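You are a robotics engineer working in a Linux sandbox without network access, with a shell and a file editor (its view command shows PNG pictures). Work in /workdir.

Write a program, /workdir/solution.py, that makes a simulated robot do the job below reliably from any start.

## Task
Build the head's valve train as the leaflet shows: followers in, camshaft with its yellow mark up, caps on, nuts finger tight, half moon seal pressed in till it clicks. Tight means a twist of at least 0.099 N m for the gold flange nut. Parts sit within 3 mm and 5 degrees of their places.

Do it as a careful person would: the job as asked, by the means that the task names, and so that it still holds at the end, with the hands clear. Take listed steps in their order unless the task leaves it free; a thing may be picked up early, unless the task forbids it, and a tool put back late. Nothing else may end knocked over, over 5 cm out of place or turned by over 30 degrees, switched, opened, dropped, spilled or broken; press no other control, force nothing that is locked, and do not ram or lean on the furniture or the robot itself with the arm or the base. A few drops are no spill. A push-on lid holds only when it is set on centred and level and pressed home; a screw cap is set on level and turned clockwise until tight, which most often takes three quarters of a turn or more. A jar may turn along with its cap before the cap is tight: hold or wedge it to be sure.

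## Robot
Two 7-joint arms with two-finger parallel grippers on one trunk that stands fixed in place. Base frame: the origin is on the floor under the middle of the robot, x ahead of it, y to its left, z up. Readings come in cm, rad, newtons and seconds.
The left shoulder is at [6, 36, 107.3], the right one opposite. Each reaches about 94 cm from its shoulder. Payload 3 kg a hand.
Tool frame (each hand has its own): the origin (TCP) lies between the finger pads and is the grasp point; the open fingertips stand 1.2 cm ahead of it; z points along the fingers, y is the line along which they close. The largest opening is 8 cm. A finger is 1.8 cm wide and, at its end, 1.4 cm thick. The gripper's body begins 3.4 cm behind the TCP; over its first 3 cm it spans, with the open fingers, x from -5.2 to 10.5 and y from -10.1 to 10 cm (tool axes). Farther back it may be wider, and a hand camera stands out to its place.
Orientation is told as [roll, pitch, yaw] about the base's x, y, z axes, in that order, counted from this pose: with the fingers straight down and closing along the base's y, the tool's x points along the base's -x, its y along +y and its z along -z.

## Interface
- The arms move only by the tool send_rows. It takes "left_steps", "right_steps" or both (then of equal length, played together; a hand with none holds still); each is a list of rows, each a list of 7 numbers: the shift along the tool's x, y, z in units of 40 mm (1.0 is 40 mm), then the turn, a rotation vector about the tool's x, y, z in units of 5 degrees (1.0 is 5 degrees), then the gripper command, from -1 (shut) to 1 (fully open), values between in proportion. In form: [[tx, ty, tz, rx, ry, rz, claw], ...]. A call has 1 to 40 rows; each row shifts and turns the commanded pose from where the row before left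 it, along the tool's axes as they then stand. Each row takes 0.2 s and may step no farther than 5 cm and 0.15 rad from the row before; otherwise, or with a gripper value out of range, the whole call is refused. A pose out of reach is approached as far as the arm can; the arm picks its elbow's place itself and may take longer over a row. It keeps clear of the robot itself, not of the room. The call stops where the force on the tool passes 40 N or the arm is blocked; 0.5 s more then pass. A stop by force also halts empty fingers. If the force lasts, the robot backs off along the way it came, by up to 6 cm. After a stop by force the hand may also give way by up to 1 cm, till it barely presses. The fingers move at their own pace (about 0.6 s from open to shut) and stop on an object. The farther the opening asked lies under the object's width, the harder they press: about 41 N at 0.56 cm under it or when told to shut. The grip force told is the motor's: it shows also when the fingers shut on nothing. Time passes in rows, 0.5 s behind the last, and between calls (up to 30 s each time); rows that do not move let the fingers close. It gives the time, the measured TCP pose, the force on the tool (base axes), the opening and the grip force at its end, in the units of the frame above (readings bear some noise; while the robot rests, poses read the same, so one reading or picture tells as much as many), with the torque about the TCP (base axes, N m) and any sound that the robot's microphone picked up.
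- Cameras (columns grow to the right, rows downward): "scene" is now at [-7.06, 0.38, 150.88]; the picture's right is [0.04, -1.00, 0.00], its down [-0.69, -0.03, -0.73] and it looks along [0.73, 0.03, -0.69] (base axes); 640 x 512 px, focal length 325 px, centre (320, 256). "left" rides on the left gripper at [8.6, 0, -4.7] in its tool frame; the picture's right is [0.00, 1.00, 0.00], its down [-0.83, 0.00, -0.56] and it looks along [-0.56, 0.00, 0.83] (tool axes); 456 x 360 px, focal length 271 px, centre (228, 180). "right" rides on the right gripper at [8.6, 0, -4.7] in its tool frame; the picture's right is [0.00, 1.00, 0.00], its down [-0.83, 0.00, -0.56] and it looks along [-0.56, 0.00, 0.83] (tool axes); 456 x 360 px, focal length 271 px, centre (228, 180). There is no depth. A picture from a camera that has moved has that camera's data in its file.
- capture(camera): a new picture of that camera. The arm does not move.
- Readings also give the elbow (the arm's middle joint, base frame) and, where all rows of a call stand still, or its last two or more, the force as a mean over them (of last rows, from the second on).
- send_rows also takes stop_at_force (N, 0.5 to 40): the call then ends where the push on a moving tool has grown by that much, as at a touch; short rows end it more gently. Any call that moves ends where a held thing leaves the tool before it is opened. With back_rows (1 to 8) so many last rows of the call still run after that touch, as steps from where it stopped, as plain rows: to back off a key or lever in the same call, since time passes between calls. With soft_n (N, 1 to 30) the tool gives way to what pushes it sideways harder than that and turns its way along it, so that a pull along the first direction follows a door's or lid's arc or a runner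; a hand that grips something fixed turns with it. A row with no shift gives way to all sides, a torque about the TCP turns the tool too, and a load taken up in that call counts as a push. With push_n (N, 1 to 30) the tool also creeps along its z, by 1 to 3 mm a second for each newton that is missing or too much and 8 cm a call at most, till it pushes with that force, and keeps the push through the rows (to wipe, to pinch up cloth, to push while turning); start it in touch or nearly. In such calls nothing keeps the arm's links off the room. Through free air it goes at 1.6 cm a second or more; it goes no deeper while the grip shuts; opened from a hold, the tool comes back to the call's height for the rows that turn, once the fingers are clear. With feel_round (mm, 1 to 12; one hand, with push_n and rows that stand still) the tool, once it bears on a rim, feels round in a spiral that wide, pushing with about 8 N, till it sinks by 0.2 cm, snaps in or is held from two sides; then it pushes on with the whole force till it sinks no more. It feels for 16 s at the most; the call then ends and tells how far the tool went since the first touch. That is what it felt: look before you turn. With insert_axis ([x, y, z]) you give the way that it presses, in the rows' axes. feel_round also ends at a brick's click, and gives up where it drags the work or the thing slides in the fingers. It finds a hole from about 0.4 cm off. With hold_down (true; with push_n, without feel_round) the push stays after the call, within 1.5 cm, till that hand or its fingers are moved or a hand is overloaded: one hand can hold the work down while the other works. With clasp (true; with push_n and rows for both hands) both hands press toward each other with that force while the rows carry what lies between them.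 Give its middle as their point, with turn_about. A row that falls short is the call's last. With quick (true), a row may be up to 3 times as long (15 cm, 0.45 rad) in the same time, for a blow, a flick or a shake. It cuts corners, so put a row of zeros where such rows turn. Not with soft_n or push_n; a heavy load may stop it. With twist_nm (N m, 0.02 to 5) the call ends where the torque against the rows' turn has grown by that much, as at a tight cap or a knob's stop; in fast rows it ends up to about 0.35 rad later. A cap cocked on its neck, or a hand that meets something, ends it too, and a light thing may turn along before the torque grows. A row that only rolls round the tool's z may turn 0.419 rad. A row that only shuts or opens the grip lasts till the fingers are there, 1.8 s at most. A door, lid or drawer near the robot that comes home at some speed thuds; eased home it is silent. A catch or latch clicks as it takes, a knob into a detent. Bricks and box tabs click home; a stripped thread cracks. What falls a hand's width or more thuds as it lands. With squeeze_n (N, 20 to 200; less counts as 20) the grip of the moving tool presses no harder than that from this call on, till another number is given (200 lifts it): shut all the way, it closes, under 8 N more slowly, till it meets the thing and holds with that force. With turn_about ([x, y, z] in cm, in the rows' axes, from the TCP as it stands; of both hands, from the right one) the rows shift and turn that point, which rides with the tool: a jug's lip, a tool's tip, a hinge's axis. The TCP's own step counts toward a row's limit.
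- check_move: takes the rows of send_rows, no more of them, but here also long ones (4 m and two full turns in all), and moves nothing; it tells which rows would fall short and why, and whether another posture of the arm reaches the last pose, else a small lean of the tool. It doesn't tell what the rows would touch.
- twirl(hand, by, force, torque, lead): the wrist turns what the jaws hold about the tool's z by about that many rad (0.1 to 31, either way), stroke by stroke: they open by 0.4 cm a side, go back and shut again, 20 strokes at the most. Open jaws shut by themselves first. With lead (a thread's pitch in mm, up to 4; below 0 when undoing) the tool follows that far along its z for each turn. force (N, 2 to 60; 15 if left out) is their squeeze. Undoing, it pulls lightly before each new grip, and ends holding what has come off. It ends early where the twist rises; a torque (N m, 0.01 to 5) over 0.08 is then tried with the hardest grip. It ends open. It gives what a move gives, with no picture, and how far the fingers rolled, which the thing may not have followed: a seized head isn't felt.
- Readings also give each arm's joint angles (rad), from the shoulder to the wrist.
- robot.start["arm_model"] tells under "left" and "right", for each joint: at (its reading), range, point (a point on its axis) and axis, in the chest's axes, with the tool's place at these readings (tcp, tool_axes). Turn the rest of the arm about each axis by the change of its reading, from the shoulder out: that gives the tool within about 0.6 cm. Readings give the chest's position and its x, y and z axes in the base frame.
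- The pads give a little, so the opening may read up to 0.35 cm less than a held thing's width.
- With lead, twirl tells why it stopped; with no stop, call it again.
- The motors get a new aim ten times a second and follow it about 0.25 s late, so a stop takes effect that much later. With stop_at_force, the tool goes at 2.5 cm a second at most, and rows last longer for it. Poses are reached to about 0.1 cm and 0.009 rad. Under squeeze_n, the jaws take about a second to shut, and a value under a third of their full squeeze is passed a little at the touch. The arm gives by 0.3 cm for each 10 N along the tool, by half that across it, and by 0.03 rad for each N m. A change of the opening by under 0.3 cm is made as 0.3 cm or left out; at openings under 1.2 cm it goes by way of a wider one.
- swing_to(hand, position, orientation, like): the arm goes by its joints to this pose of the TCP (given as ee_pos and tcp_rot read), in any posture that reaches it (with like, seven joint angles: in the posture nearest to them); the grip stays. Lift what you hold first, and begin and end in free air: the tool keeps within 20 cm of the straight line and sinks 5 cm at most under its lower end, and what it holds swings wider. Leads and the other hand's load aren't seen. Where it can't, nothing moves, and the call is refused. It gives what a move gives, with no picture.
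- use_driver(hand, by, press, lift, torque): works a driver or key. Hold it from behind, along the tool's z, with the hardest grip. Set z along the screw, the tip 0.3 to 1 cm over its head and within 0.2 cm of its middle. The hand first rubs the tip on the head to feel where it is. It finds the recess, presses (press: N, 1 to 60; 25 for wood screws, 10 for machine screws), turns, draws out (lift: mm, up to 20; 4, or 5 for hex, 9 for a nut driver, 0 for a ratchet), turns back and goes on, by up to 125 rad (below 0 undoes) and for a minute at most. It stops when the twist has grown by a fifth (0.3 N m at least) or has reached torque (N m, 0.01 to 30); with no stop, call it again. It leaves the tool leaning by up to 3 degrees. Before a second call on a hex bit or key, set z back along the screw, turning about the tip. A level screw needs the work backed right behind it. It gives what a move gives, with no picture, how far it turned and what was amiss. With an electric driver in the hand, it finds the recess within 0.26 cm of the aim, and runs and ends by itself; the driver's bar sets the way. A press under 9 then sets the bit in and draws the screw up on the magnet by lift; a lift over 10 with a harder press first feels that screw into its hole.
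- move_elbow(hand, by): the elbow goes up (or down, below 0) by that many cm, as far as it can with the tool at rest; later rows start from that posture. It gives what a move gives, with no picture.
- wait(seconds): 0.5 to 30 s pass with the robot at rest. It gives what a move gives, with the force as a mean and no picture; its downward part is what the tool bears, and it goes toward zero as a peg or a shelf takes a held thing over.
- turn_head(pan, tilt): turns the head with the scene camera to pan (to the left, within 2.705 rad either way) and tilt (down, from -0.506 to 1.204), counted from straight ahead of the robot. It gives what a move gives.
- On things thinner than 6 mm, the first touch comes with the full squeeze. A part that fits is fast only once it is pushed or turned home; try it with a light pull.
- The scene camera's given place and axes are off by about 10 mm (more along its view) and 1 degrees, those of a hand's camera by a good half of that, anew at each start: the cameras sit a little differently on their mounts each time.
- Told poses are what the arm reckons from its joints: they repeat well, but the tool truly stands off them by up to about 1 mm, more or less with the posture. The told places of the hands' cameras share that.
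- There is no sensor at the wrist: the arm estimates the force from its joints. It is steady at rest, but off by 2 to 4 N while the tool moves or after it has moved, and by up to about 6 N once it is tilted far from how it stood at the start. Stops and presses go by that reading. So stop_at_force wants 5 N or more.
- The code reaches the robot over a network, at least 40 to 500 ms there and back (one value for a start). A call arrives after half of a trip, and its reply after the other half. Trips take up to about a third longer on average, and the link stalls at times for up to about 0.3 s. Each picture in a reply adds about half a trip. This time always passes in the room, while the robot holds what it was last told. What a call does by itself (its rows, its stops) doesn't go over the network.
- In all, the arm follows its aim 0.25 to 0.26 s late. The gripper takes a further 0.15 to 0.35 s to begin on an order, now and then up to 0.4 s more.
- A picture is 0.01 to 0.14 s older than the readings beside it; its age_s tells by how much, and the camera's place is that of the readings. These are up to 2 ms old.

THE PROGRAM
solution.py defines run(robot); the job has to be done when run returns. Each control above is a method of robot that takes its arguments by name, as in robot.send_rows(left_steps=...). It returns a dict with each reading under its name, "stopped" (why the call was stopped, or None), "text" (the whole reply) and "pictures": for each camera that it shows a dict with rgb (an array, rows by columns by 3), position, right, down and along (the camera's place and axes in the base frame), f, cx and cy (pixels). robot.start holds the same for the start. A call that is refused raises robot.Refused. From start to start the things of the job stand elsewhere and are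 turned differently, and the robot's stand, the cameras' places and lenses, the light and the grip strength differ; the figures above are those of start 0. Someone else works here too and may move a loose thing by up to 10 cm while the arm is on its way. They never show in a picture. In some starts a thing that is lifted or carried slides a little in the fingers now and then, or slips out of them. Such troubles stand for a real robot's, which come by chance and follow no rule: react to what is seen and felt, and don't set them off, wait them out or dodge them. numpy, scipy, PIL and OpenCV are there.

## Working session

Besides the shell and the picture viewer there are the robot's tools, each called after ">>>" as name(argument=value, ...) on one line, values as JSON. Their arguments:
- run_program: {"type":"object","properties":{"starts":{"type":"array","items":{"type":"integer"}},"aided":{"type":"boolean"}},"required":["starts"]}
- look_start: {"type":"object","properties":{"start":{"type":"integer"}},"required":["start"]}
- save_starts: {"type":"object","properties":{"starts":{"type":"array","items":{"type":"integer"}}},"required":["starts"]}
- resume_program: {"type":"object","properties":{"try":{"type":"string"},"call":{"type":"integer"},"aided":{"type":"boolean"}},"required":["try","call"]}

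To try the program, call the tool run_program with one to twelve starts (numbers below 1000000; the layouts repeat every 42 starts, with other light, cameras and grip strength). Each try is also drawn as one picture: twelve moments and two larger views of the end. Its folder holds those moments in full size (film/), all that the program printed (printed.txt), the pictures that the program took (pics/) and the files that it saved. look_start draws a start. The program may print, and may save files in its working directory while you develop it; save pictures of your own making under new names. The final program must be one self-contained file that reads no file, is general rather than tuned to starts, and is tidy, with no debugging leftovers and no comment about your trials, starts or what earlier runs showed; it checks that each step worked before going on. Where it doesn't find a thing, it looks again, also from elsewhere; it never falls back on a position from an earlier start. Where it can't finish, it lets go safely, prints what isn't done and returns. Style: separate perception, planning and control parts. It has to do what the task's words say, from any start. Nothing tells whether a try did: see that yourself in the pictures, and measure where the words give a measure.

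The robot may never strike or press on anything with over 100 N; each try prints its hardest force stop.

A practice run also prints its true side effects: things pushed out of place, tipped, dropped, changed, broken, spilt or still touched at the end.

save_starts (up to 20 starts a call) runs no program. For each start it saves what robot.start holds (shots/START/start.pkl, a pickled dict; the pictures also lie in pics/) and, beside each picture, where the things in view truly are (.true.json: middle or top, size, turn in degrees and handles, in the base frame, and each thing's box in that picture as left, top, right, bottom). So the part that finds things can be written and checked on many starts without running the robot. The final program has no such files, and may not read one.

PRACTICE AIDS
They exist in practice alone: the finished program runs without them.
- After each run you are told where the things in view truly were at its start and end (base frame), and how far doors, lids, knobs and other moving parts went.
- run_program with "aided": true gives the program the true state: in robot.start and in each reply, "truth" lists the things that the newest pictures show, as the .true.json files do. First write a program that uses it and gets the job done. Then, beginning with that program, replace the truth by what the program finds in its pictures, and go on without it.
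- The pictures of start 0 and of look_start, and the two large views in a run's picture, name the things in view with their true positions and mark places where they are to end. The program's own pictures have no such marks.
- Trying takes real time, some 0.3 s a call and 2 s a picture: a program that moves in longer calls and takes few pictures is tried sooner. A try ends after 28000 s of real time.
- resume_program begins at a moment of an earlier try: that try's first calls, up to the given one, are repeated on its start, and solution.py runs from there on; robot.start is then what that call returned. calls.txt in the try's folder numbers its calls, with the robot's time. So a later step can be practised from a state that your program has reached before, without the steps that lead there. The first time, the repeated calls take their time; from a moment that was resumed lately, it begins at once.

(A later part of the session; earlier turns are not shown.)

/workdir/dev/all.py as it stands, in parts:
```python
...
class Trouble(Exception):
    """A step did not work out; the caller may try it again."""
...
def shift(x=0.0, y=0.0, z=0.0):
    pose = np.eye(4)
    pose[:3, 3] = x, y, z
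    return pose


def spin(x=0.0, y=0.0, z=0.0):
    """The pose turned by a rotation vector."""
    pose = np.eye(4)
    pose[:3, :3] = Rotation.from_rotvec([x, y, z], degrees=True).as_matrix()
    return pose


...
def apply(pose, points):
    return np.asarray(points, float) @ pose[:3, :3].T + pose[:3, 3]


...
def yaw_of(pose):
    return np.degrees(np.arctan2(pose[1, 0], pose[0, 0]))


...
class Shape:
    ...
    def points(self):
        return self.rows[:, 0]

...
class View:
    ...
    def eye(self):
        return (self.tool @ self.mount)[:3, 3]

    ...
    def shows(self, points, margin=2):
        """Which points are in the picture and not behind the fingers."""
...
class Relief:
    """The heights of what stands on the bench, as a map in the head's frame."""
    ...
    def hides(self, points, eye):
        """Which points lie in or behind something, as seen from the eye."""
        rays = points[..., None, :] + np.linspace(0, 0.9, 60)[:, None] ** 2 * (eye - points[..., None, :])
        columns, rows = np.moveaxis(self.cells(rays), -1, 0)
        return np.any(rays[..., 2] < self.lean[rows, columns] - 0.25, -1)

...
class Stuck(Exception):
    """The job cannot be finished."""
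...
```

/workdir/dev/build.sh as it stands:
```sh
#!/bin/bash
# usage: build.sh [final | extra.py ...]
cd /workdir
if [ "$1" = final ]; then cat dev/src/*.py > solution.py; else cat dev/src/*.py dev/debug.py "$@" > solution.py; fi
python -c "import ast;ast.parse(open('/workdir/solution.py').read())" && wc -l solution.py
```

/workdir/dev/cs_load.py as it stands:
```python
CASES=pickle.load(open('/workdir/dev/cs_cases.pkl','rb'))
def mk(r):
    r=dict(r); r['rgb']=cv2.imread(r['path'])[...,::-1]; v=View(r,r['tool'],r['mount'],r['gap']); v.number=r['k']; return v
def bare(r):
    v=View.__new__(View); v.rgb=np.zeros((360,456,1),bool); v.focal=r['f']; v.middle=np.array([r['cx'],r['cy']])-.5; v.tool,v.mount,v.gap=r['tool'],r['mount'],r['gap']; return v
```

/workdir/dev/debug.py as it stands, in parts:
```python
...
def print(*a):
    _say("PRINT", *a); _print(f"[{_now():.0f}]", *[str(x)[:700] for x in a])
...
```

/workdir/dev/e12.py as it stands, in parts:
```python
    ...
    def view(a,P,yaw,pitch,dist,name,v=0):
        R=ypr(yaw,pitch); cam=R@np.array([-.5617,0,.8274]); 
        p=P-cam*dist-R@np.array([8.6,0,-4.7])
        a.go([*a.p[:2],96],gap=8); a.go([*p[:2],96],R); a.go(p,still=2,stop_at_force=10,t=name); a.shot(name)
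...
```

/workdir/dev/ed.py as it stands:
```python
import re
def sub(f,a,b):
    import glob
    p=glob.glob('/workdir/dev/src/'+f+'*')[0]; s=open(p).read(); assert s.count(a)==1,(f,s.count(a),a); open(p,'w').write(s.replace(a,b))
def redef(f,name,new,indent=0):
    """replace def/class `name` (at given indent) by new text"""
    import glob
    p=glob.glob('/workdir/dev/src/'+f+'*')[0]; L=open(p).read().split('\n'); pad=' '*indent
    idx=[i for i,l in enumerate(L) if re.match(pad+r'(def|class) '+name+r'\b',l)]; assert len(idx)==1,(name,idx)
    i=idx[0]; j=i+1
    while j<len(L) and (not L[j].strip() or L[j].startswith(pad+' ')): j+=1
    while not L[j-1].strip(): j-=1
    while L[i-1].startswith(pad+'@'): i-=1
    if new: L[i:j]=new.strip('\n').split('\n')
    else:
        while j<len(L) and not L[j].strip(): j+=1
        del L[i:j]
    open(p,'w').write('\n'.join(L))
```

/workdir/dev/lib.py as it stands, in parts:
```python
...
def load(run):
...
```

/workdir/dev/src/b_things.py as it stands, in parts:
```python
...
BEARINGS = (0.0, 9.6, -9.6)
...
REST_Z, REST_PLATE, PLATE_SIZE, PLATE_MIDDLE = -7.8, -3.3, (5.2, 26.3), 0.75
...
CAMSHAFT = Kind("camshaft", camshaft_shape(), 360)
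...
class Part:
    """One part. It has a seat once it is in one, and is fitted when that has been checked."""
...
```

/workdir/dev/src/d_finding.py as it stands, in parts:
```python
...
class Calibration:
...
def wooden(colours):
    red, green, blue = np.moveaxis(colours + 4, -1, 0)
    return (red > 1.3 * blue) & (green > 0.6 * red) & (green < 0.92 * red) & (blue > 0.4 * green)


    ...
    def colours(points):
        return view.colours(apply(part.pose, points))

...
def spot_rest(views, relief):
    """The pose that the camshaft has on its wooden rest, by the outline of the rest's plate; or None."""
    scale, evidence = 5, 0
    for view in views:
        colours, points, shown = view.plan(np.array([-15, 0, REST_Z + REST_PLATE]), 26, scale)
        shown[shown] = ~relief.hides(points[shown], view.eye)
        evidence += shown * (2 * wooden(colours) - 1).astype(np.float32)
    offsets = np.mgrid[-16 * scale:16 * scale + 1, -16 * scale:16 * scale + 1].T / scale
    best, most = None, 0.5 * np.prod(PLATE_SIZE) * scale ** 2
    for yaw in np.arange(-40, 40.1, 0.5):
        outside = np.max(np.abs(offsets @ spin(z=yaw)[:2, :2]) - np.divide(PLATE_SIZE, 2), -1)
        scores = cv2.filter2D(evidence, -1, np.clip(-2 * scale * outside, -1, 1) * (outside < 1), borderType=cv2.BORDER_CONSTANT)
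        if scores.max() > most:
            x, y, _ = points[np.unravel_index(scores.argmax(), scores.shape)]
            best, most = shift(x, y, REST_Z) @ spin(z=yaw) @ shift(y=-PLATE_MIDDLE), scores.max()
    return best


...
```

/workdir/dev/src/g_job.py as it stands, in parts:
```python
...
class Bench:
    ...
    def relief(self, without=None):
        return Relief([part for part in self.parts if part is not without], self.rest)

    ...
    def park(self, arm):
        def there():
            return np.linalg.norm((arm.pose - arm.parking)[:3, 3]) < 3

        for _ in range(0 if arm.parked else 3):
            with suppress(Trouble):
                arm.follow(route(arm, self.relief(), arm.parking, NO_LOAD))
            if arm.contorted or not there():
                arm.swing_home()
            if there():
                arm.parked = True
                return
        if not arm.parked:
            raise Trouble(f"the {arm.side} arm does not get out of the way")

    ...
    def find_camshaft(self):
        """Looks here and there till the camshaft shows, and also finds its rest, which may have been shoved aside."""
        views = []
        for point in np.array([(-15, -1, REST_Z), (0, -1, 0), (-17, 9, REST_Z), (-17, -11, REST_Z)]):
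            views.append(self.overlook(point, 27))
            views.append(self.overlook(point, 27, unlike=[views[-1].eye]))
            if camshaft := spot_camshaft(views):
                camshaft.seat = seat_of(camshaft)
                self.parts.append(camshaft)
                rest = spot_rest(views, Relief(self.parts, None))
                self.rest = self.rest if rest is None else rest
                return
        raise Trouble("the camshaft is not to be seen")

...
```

```bash
cd /workdir; python dev/csstory.py 042 | cut -c1-330; grep -n -B28 -A14 "nothing bears" runs/042_start13/log.txt | grep -v "RACK\|ELBOW" | cut -c1-200
```

```text
== 042_start0
 F(rest -15 1 -8 0) r0 MA!
158 at -5 -5 9 -> -49.4, -16.6, -81.6 y120 t135 | F---- "CS is not to be seen" F---- "CS is not to be seen" F---- "CS is not to be seen" F---- "CS is not to be seen" F---- "CS is not to be seen" F---- "CS is not to be seen" F---- "CS is not to be seen" F---- "CS is not to be seen" F---- "CS is not to be seen" F---- "CS is not to
== 042_start1
 F(rest -15 2 -8 2) r0 MA!
180 at -0 -5 9 -> 0.0, -1.3, -0.0 y0 t84 | F-(rest -15 2 -8 2) "CS's mark is not up" r-89 MA F(rest -15 2 -8 2) r-90 r-57 r-18 r0 MA!
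424 at -3 -5 9 -> -4.3, -0.8, 1.0 y0 t35 | F(rest -15 2 -8 2) r39 MA F(rest -15 2 -8 2) r19 r0 MA!
573 at -15 -2 -2 -> -14.8, 1.1, -7.8 y3 t1 | F(rest -15 2 -8 4) r1 MA!
== 042_start13
 F(rest -26 -3 -8 -0) r0 MA!
163 at -16 -4 3 -> -15.4, -0.3, -7.9 y-4 t1 | F(rest -26 -8 -8 -0) r1 MA!
224 at -16 -4 7 -> -14.3, -1.2, -8.2 y7 t38 | F(rest -16 0 -8 -2) r-39 ML F(rest -16 0 -8 -2) r-40 r-10 MA!
383 at -3 -4 9 -> -4.3, -0.9, 0.9 y-1 t31 | F(rest -16 0 -8 -2) r33 MA F(rest -26 -3 -8 -0) r28 MA "nothing bears CS there" r36 MA F---- "CS is not to be seen" F---- "CS is not to be seen" F---- "CS is not to be seen" F---- "CS is not to be seen" F---- "CS is not to be seen" F---- "CS is not to be seen" "stopped: DEV: many finds
== 042_start15
 F(rest -18 0 -8 -2) r-0 MA!
185 at -18 -5 -2 -> -18.3, -1.4, -7.8 y0 t2 | F(rest -18 0 -8 -0) r2 MA!
252 at -9 -4 9 -> -11.7, -0.9, -9.5 y0 t4 | F(rest -18 0 -8 -0) r-0 ML F(rest -18 -0 -8 -0) r6 MA!
374 at -18 -5 9 -> -18.4, -1.3, -7.8 y-2 t1 | F(rest -18 0 -8 -2) r-1 MA!
== 042_start16
 F(rest -15 0 -8 -5) r-1 MA!
188 at -15 -5 -0 -> -14.3, -0.3, -8.2 y6 t28 | F(rest -16 1 -8 -2) r27 ML F(rest -16 1 -8 -2) r13 MA!
294 at -16 -4 7 -> -16.2, -0.6, -7.9 y-1 t14 | F(rest -16 1 -8 -0) r14 MA!
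335 at -7 -5 9 -> -10.3, -0.8, -9.6 y2 t4 | F(rest -16 1 -8 -0) r-2 ML F(rest -16 1 -8 -0) r11 MA!
== 042_start20
 F(rest -15 1 -8 -4) r-0 MA!
186 at -15 -3 1 -> -12.5, 0.3, -8.1 y11 t144 | F(rest -15 1 -8 -3) r135 ML F(rest -15 2 -8 -2) r135 r135 r87 r61 r31 r10 MA!
448 at -0 -5 9 -> 0.0, -1.4, -0.1 y0 t7 | F-(rest -15 2 -8 -2)
== 042_start6
 F(rest -18 1 -8 1) r-1 MA!
168 at -18 -4 3 -> -17.6, -0.5, -7.9 y3 t33 | F(rest -18 1 -8 2) r33 r10 MA!
244 at -0 -5 9 -> 0.0, -1.4, -0.1 y0 t13 | F(rest -18 1 -8 3) r13 MA!
290 at -0 -5 9 -> 0.0, -0.8, 0.4 y0 t14 | F-(rest -18 1 -8 3) r-14 MA!
== 042_start9
 F(rest -16 2 -8 8) r0 MA!
153 at -15 -3 9 -> -17.4, 0.5, -8.7 y33 t145 | F(rest -15 2 -8 18) r135 ML F(rest -15 2 -8 18) r135 r135 r135 r135 r135 r64 r32 r8 MA!
600 at -14 -2 7 -> -14.4, 5.2, -9.7 y-27 t4 | F(rest -15 3 -8 19) r-0 ML F(rest -15 3 -8 19) r-1 MA!
703 at -0 -5 9 -> -0.0, -2.3, 0.5 y0 t139 | F-(rest -15 3 -8 19) r135 MA F(rest -15 3 -8 19) r135 r135 r135 r58 r21 r-0 MA!
247-[  471.7]        #187 left 8 {'stop_at_force': 9} (-16.19 -4.51 -7.51 | -91.8 0.2 10.1) gap 3.48 F [-0.2, 1.9, -1.0] |  
248-[  473.4]        #188 left 3 {'squeeze_n': 60} (-16.18 -4.51 -7.51 | -91.4 0.2 10.1) gap 2.13 F [0.2, 1.4, -1.3] |  
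249-[  473.4]      < grasp (4.69 0.00 0.31 | 90.0 -10.0 180.0) cpu 0.0
250-[  473.4]      look 55 left (-16.18 -4.51 -7.51 | -91.4 0.2 10.1) true camshaft head [-15.99  -1.19  -7.87] tool [3.32 0.04 0.39] yaw -92.0 tilt 27 q 
251-[  473.4]      < seen [(4.69 0.01 0.32 | 90.1 -10.0 179.2), 0.448] cpu 0.1
252-[  475.3]      > set_down hold(4.69 0.00 0.31 | 90.0 -10.0 180.0) (-25.61 -2.95 -7.80 | -0.5 10.0 -0.0)
253-[  478.2]        look 56 left (-25.67 -7.65 0.74 | -90.8 0.1 -0.2) true camshaft head [-25.6   -4.36   0.13] tool [3.29 0.03 0.62] yaw -90.0 tilt 42 q 
254-[  478.2]        < seen [(4.69 -0.04 0.64 | 90.7 -10.0 175.7), 0.440] cpu 0.1
255-[  478.2]        < seen [(4.69 -0.03 0.65 | 90.8 -10.0 175.7), 0.438] cpu 0.1
256-[  478.2]        < seen [(4.69 -0.03 0.65 | 90.8 -10.0 175.6), 0.437] cpu 0.1
257-[  482.9]        #194 left 12 {'stop_at_force': 12} (-25.63 -7.66 -4.71 | -90.6 3.5 0.1) gap 2.13 F [0.1, 0.7, -8.6] |  
258-[  482.9]        look 57 left (-25.63 -7.66 -4.71 | -90.6 3.5 0.1) true camshaft head [-25.6   -4.36  -5.17] tool [ 3.27 -0.01  0.66] yaw -90.0 tilt 42 q 
259-[  482.9]        < seen [(4.69 -0.03 0.65 | 90.8 -10.0 175.6), 0.435] cpu 0.1
260-[  482.9]        < seen [(4.69 -0.03 0.65 | 90.8 -10.0 175.6), 0.438] cpu 0.1
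261-[  482.9]        < seen [(4.69 -0.03 0.65 | 90.8 -10.0 175.6), 0.441] cpu 0.1
262-[  489.4]        #197 left 21 {'stop_at_force': 6} (-25.62 -7.67 -9.47 | -90.2 3.7 0.0) gap 2.13 F [0.0, 1.5, -8.6] |  
263-[  489.4]      > put_back hold(4.69 -0.05 0.64 | 90.6 -10.0 176.5) (-16.19 -4.57 -7.53 | 88.4 -0.2 170.0)
264-[  489.4]        > set_down hold(4.69 -0.05 0.64 | 90.6 -10.0 176.5) (-15.99 0.18 -7.89 | -2.2 -0.0 -3.1)
265-[  492.7]          look 58 left (-16.19 -4.46 0.97 | -91.4 0.3 10.1) true camshaft head [-15.99  -1.19   0.23] tool [ 3.27 -0.02  0.77] yaw -92.0 tilt 34 q 
266-[  492.7]          < seen [(4.68 -0.03 0.87 | 91.3 -9.9 172.8), 0.448] cpu 0.1
267-[  492.7]          < seen [(4.68 -0.03 0.88 | 91.3 -9.9 172.7), 0.440] cpu 0.1
268-[  492.7]          < seen [(4.68 -0.03 0.88 | 91.3 -9.9 172.7), 0.445] cpu 0.1
269-[  497.4]          #201 left 12 {'stop_at_force': 12} (-16.21 -4.50 -4.61 | -91.0 3.2 10.2) gap 2.13 F [-0.3, 0.6, -8.0] |  
270-[  497.4]          look 59 left (-16.21 -4.50 -4.61 | -91.0 3.2 10.2) true camshaft head [-15.99  -1.19  -5.17] tool [3.28 0.03 0.76] yaw -92.0 tilt 34 q 
271-[  497.4]          < seen [(4.68 -0.03 0.88 | 91.3 -9.9 172.7), 0.456] cpu 0.1
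272-[  497.4]          < seen [(4.68 -0.03 0.89 | 91.3 -9.9 172.6), 0.452] cpu 0.1
273-[  497.4]          < seen [(4.68 -0.03 0.89 | 91.3 -9.9 172.6), 0.452] cpu 0.1
274-[  502.3]          #204 left 20 {'stop_at_force': 6} (-16.19 -4.51 -7.44 | -91.3 3.6 9.7) gap 2.13 F [-2.8, 1.4, -5.9] | row 13 (left hand): TOUCH; the commanded pose now lies on the row's line, a
275:[  506.9]    PRINT nothing bears the camshaft there
276-[  506.9]    > measure_camshaft camshaft(-15.98 0.21 -8.01 | -2.3 0.3 -2.6)
277-[  509.4]      look 60 left (-20.06 -4.03 0.88 | -119.7 42.0 0.5) true camshaft head [-15.99  -1.19  -7.87] tool [-2.52  2.04  9.52] yaw -92.0 tilt 34 q 
278-[  511.6]      look 61 left (-23.74 -16.03 1.53 | -149.8 42.1 0.0)  q [ 0.7  0.9  0.4  1.4 -1.2  1.2 -1. ]
279-[  511.6]      SPOT [view60, view61] ('(-16.01 0.22 -7.76 | -1.7 0.0 0.1)', array([-16.05,  -1.18,  -7.76])) TRUE [(array([-15.99,  -1.19,  -7.87]), -92.0, 34)]
280-[  511.6]      > roll (-16.01 0.22 -7.76 | -1.7 0.0 0.1) view61
281-[  511.6]      < roll 36.250 cpu 0.0
282-[  511.6]    < measure_camshaft 36.250 cpu 1.0
283-[  511.6]    > move camshaft(-16.01 0.22 -7.76 | -1.7 0.0 0.1) Leg[left take(-16.21 -4.53 -7.47 | -91.7 0.1 10.0) leave(-25.55 -7.70 -7.52 | -90.5 -0.0 -20.0) last=False w=2.2 cost=1.34]
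284-[  511.6]      > grasp 
285-[  520.1]        #214 left 8 {'stop_at_force': 9} (-16.16 -4.54 -7.49 | -91.7 0.2 10.0) gap 3.48 F [-0.4, 1.9, -2.0] |  
286-[  521.7]        #215 left 3 {'squeeze_n': 60} (-16.17 -4.54 -7.49 | -91.7 0.2 10.0) gap 2.13 F [-0.6, 1.8, -2.2] |  
287-[  521.7]      < grasp (4.76 0.00 0.27 | 90.0 -10.0 180.0) cpu 0.0
288-[  521.7]      look 62 left (-16.17 -4.54 -7.49 | -91.7 0.2 10.0) true camshaft head [-15.99  -1.19  -7.87] tool [3.35 0.01 0.4 ] yaw -92.0 tilt 34 q 
289-[  521.7]      < seen [(4.76 -0.01 0.33 | 90.1 -10.0 179.4), 0.442] cpu 0.1
```

```bash
cd /workdir; cat > /tmp/a.py <<'E'
exec(open('/workdir/dev/lib.py').read()); exec(open('/workdir/dev/cs_load.py').read())
rows=[]
for d in sorted(glob.glob('/workdir/runs/03[5-9]_*')+glob.glob('/workdir/runs/042_*')):
    if not os.path.exists(d+'/log.pkl'): continue
    L=pickle.load(open(d+'/log.pkl','rb')); R=L['views']; rest=L['snaps'][0]['rest'] if L['snaps'] else None
    if rest is None or rest[0,3]<-22: rest=shift(-15.2,1,-7.8)@spin(z=-4)
    for side in ('left','right'):
        out=None
        for k,r in enumerate(R):
            if r['side']!=side or k<14: continue
            b=bare(r); fl=np.array([[-30,y,-11] for y in range(-10,11,2)]); wd=apply(rest,[[x,y,-3.3] for x in (-2.2,2.2) for y in (-6,-4,4,6)]); hd=np.array([[x,y,-11] for x in (-11,-9,-4,0) for y in range(-8,9,2)])
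            if b.shows(fl).mean()>.5 and b.shows(wd).all() and b.shows(hd).mean()>.4 and b.eye[2]>8:
                v=mk(dict(r,k=k,path=f'{d}/v{k}.png'))
                f=lambda P:(lambda c:np.log((c[:,0]+4)/(c[:,2]+4)))(v.colours(P[v.shows(P)]))
                out=(np.median(f(fl)),np.percentile(f(wd),75),np.median(f(hd))); break
        if out: rows.append(out)
rows=np.array(rows); print(len(rows)); print(np.percentile(rows,[0,5,50,95,100],axis=0)); print(np.percentile(rows[:,:2]-rows[:,2:],[0,5,50,95,100],axis=0)); print(np.log(1.3))
E
python - < /tmp/a.py
```

```text
87
[[-0.07  -0.092 -0.268]
 [ 0.005  0.322 -0.18 ]
 [ 0.12   0.577 -0.045]
 [ 0.222  0.689  0.091]
 [ 0.362  0.816  0.214]]
[[ 0.031 -0.014]
 [ 0.08   0.37 ]
 [ 0.173  0.616]
 [ 0.222  0.712]
 [ 0.231  0.761]]
0.26236426446749106
```

```bash
cd /workdir; cat > /tmp/e.py <<'E'
exec(open('/workdir/dev/ed.py').read())
sub('d_','''        shown[shown] = ~relief.hides(points[shown], view.eye)
        evidence += shown * (2 * wooden(colours) - 1).astype(np.float32)
''','''        warmth = np.log((colours[..., 0] + 4) / (colours[..., 2] + 4))
        wood = warmth > np.median(warmth[shown & (points[..., 0] > -20)]) + 0.36
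        shown[shown] = ~relief.hides(points[shown], view.eye)
        evidence += shown * (2 * wood - 1).astype(np.float32)
''')
sub('g_','''                rest = spot_rest(views, Relief(self.parts, None))
''','''                ends = apply(camshaft.pose, [[0, y, 0] for y in BEARINGS])
                rest = camshaft.pose if np.all(np.abs(ends[:, 2] - REST_Z) < 0.22) else spot_rest(views, Relief(self.parts, None))
''')
E
python - < /tmp/e.py
cat > /tmp/a.py <<'E'
exec(open('/workdir/dev/lib.py').read()); exec(open('/workdir/dev/cs_load.py').read())
import re
for d in sorted(glob.glob('/workdir/runs/042_*')):
    R=pickle.load(open(d+'/log.pkl','rb'))['views']; T=open(d+'/log.txt').read().split('\n'); out=[]
    for a,b in zip(T,T[1:]):
        if 'REST' in b:
            idx=[int(x) for x in re.findall(r'view(\d+)',a)]; n=[float(x) for x in re.findall(r'-?\d+\.\d+',a.split("('(")[1])[:6]]
            P=shift(*n[:3])@spin(z=n[3])@spin(x=n[5]); vs=[mk(dict(R[k],k=k,path=f'{d}/v{k}.png')) for k in idx]
            r=spot_rest(vs,Relief([Part(CAMSHAFT,P)],None)); old=[float(x) for x in re.findall(r'-?\d+\.\d+',b.split('REST')[1])]
            z=apply(P,[[0,y,0] for y in (-9.6,9.6)])[:,2]-REST_Z
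            print(d[14:],'cs',np.round([n[0],n[1],n[3]],1),'dz',z.round(2),'old',np.round([old[0],old[1],old[3]],1),'new',None if r is None else np.round([r[0,3],r[1,3],yaw_of(r)],1))
E
python - < /tmp/a.py
```

```text
042_start0 cs [-15.    1.4   0.4] dz [-0.03 -0.03] old [-15.    1.4   0.5] new [-15.    1.5   0.5]
042_start1 cs [-14.7   2.3   1.9] dz [-0.2  -0.06] old [-14.8   2.2   2. ] new [-14.8   2.3   2. ]
042_start1 cs [0.  0.  0.1] dz [7.8  7.76] old [-14.8   2.2   2. ] new [-14.8   2.3   2. ]
042_start1 cs [-14.7   2.2   1.9] dz [-0.05 -0.05] old [-14.8   2.2   1.5] new [-14.8   2.5   2. ]
042_start1 cs [-4.2  0.5 -1.2] dz [8.94 8.34] old [-15.    2.2   1.5] new [-15.    2.3   1.5]
042_start1 cs [-14.9   2.4   1.3] dz [-0.08  0.02] old [-15.    2.2   1.5] new [-15.    2.3   1.5]
042_start1 cs [-14.9   2.4   3.5] dz [-0.19 -0.05] old [-15.    2.2   3.5] new [-14.8   2.1   3.5]
042_start13 cs [-15.1   1.1  -3.4] dz [-0.11 -0.05] old [-25.6  -2.6  -0.5] new [-15.2   1.1  -3.5]
042_start13 cs [-15.2   1.1  -3.7] dz [-0.06  0.  ] old [-25.8  -8.2  -0.5] new [-15.2   1.3  -3.5]
042_start13 cs [-14.4   0.2   6.8] dz [-0.58  0.12] old [-15.8   0.2  -1.5] new [-15.8   0.3  -1.5]
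042_start13 cs [-15.8   0.3  -1.3] dz [-0.03 -0.09] old [-15.8   0.2  -1.5] new [-15.8   0.3  -1.5]
042_start13 cs [-4.3  0.5 -0.6] dz [8.9 8.7] old [-16.    0.2  -1.5] new [-16.    0.3  -2. ]
042_start13 cs [-15.9   0.2  -1.6] dz [-0.06  0.04] old [-25.6  -3.   -0.5] new [-16.    0.3  -1.5]
042_start15 cs [-18.   -0.1  -1.8] dz [-0.02  0.02] old [-18.    0.   -1.5] new [-18.    0.1  -1.5]
042_start15 cs [-18.3   0.   -0.4] dz [-0.01 -0.01] old [-18.2   0.   -0.5] new [-18.2   0.1  -0.5]
042_start15 cs [-11.7   0.5  -0.3] dz [-1.25 -2.35] old [-18.2   0.   -0.5] new [-18.2   0.1  -0.5]
042_start15 cs [-18.2   0.   -0.2] dz [0.01 0.01] old [-18.2  -0.2  -0.5] new [-18.2  -0.1  -0.5]
042_start15 cs [-18.3   0.1  -1.6] dz [-0.01  0.03] old [-18.2   0.   -1.5] new [-18.2   0.1  -1.5]
042_start16 cs [-14.9   0.1  -5. ] dz [-0.12 -0.06] old [-14.9   0.   -5. ] new [-14.9   0.1  -5. ]
042_start16 cs [-14.5   1.    5.6] dz [-0.62  0.06] old [-15.8   0.6  -2.5] new [-15.8   0.7  -2.5]
042_start16 cs [-15.8   0.7  -2.6] dz [-0.15 -0.05] old [-15.8   0.6  -2.5] new [-15.8   0.7  -2.5]
042_start16 cs [-16.2   0.6  -0.9] dz [-0.19 -0.09] old [-16.    0.8  -0.5] new [-16.    0.9  -0.5]
042_start16 cs [-10.4   0.6   2.3] dz [-1.4  -2.44] old [-16.    0.8  -0.5] new [-16.    0.9  -0.5]
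042_start16 cs [-16.1   0.8  -0.3] dz [-0.13 -0.09] old [-16.2   0.6  -0.5] new [-16.2   0.9  -0.5]
042_start20 cs [-14.6   1.7  -4.6] dz [-0.08 -0.02] old [-14.7   1.2  -4.5] new [-14.7   1.3  -4.5]
042_start20 cs [-12.8   1.8  10.7] dz [-0.56  0.14] old [-15.    1.4  -3. ] new [-15.    1.5  -3. ]
042_start20 cs [-15.1   1.4  -2.7] dz [0.   0.04] old [-15.    1.6  -2.5] new [-15.    1.7  -2.5]
042_start20 cs [ 0.   0.  -0.2] dz [7.77 7.81] old [-14.8   1.8  -2. ] new [-14.8   1.9  -2. ]
042_start6 cs [-17.8   0.9   1. ] dz [-0.14 -0.08] old [-17.8   0.8   1. ] new [-17.8   0.9   1. ]
042_start6 cs [-17.7   0.8   2.5] dz [-0.06  0.04] old [-17.6   0.6   2.5] new [-17.6   0.7   2.5]
042_start6 cs [-0.3  0.   8.4] dz [7.34 7.38] old [-17.6   0.8   3. ] new [-17.6   0.9   3. ]
042_start6 cs [0.  0.6 0.1] dz [8.64 7.86] old [-17.6   0.8   3. ] new [-17.6   0.9   3. ]
042_start9 cs [-15.8   1.5   8.1] dz [-0.11 -0.07] old [-15.9   1.7   8. ] new [-15.9   1.7   8. ]
042_start9 cs [-18.1   1.7  32.8] dz [ 0.33 -2.61] old [-15.    2.3  18. ] new [-15.    2.1  18. ]
042_start9 cs [-15.1   2.3  17.8] dz [-0.06  0.08] old [-15.2   2.5  18. ] new [-15.2   2.5  18. ]
042_start9 cs [-13.8   6.5 -26.6] dz [-1.5  -2.34] old [-15.    2.7  19. ] new [-15.    2.7  19. ]
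042_start9 cs [-14.9   2.8  18.8] dz [-0.19 -0.13] old [-15.    2.9  19. ] new [-15.    2.9  19. ]
042_start9 cs [ 0.  -0.9  0.1] dz [8.73 7.83] old [-15.    2.9  19. ] new [-15.    2.9  19. ]
042_start9 cs [-14.9   2.9  18.7] dz [-0.07 -0.07] old [-15.    2.9  19. ] new [-15.    2.9  19. ]
```

```bash
cd /workdir; cat > /tmp/e.py <<'E'
exec(open('/workdir/dev/ed.py').read())
sub('g_','''        raise Trouble("the camshaft is not to be seen")''','''        raise Stuck("the camshaft is nowhere to be seen")''')
sub('g_','''        with suppress(Trouble):
            bench.find_camshaft()''','''        with suppress(Trouble, Stuck):
            bench.find_camshaft()''')
sub('g_','''                ends = apply(camshaft.pose, [[0, y, 0] for y in BEARINGS])
                rest = camshaft.pose if np.all(np.abs(ends[:, 2] - REST_Z) < 0.22) else spot_rest(views, Relief(self.parts, None))
''','''                heights = apply(camshaft.pose, [[0, y, 0] for y in BEARINGS])[:, 2]
                rest = camshaft.pose if np.abs(heights - REST_Z).max() < 0.22 else spot_rest(views, Relief(self.parts, None))
''')
E
python - < /tmp/e.py; dev/build.sh
```

```text
2401 solution.py
```

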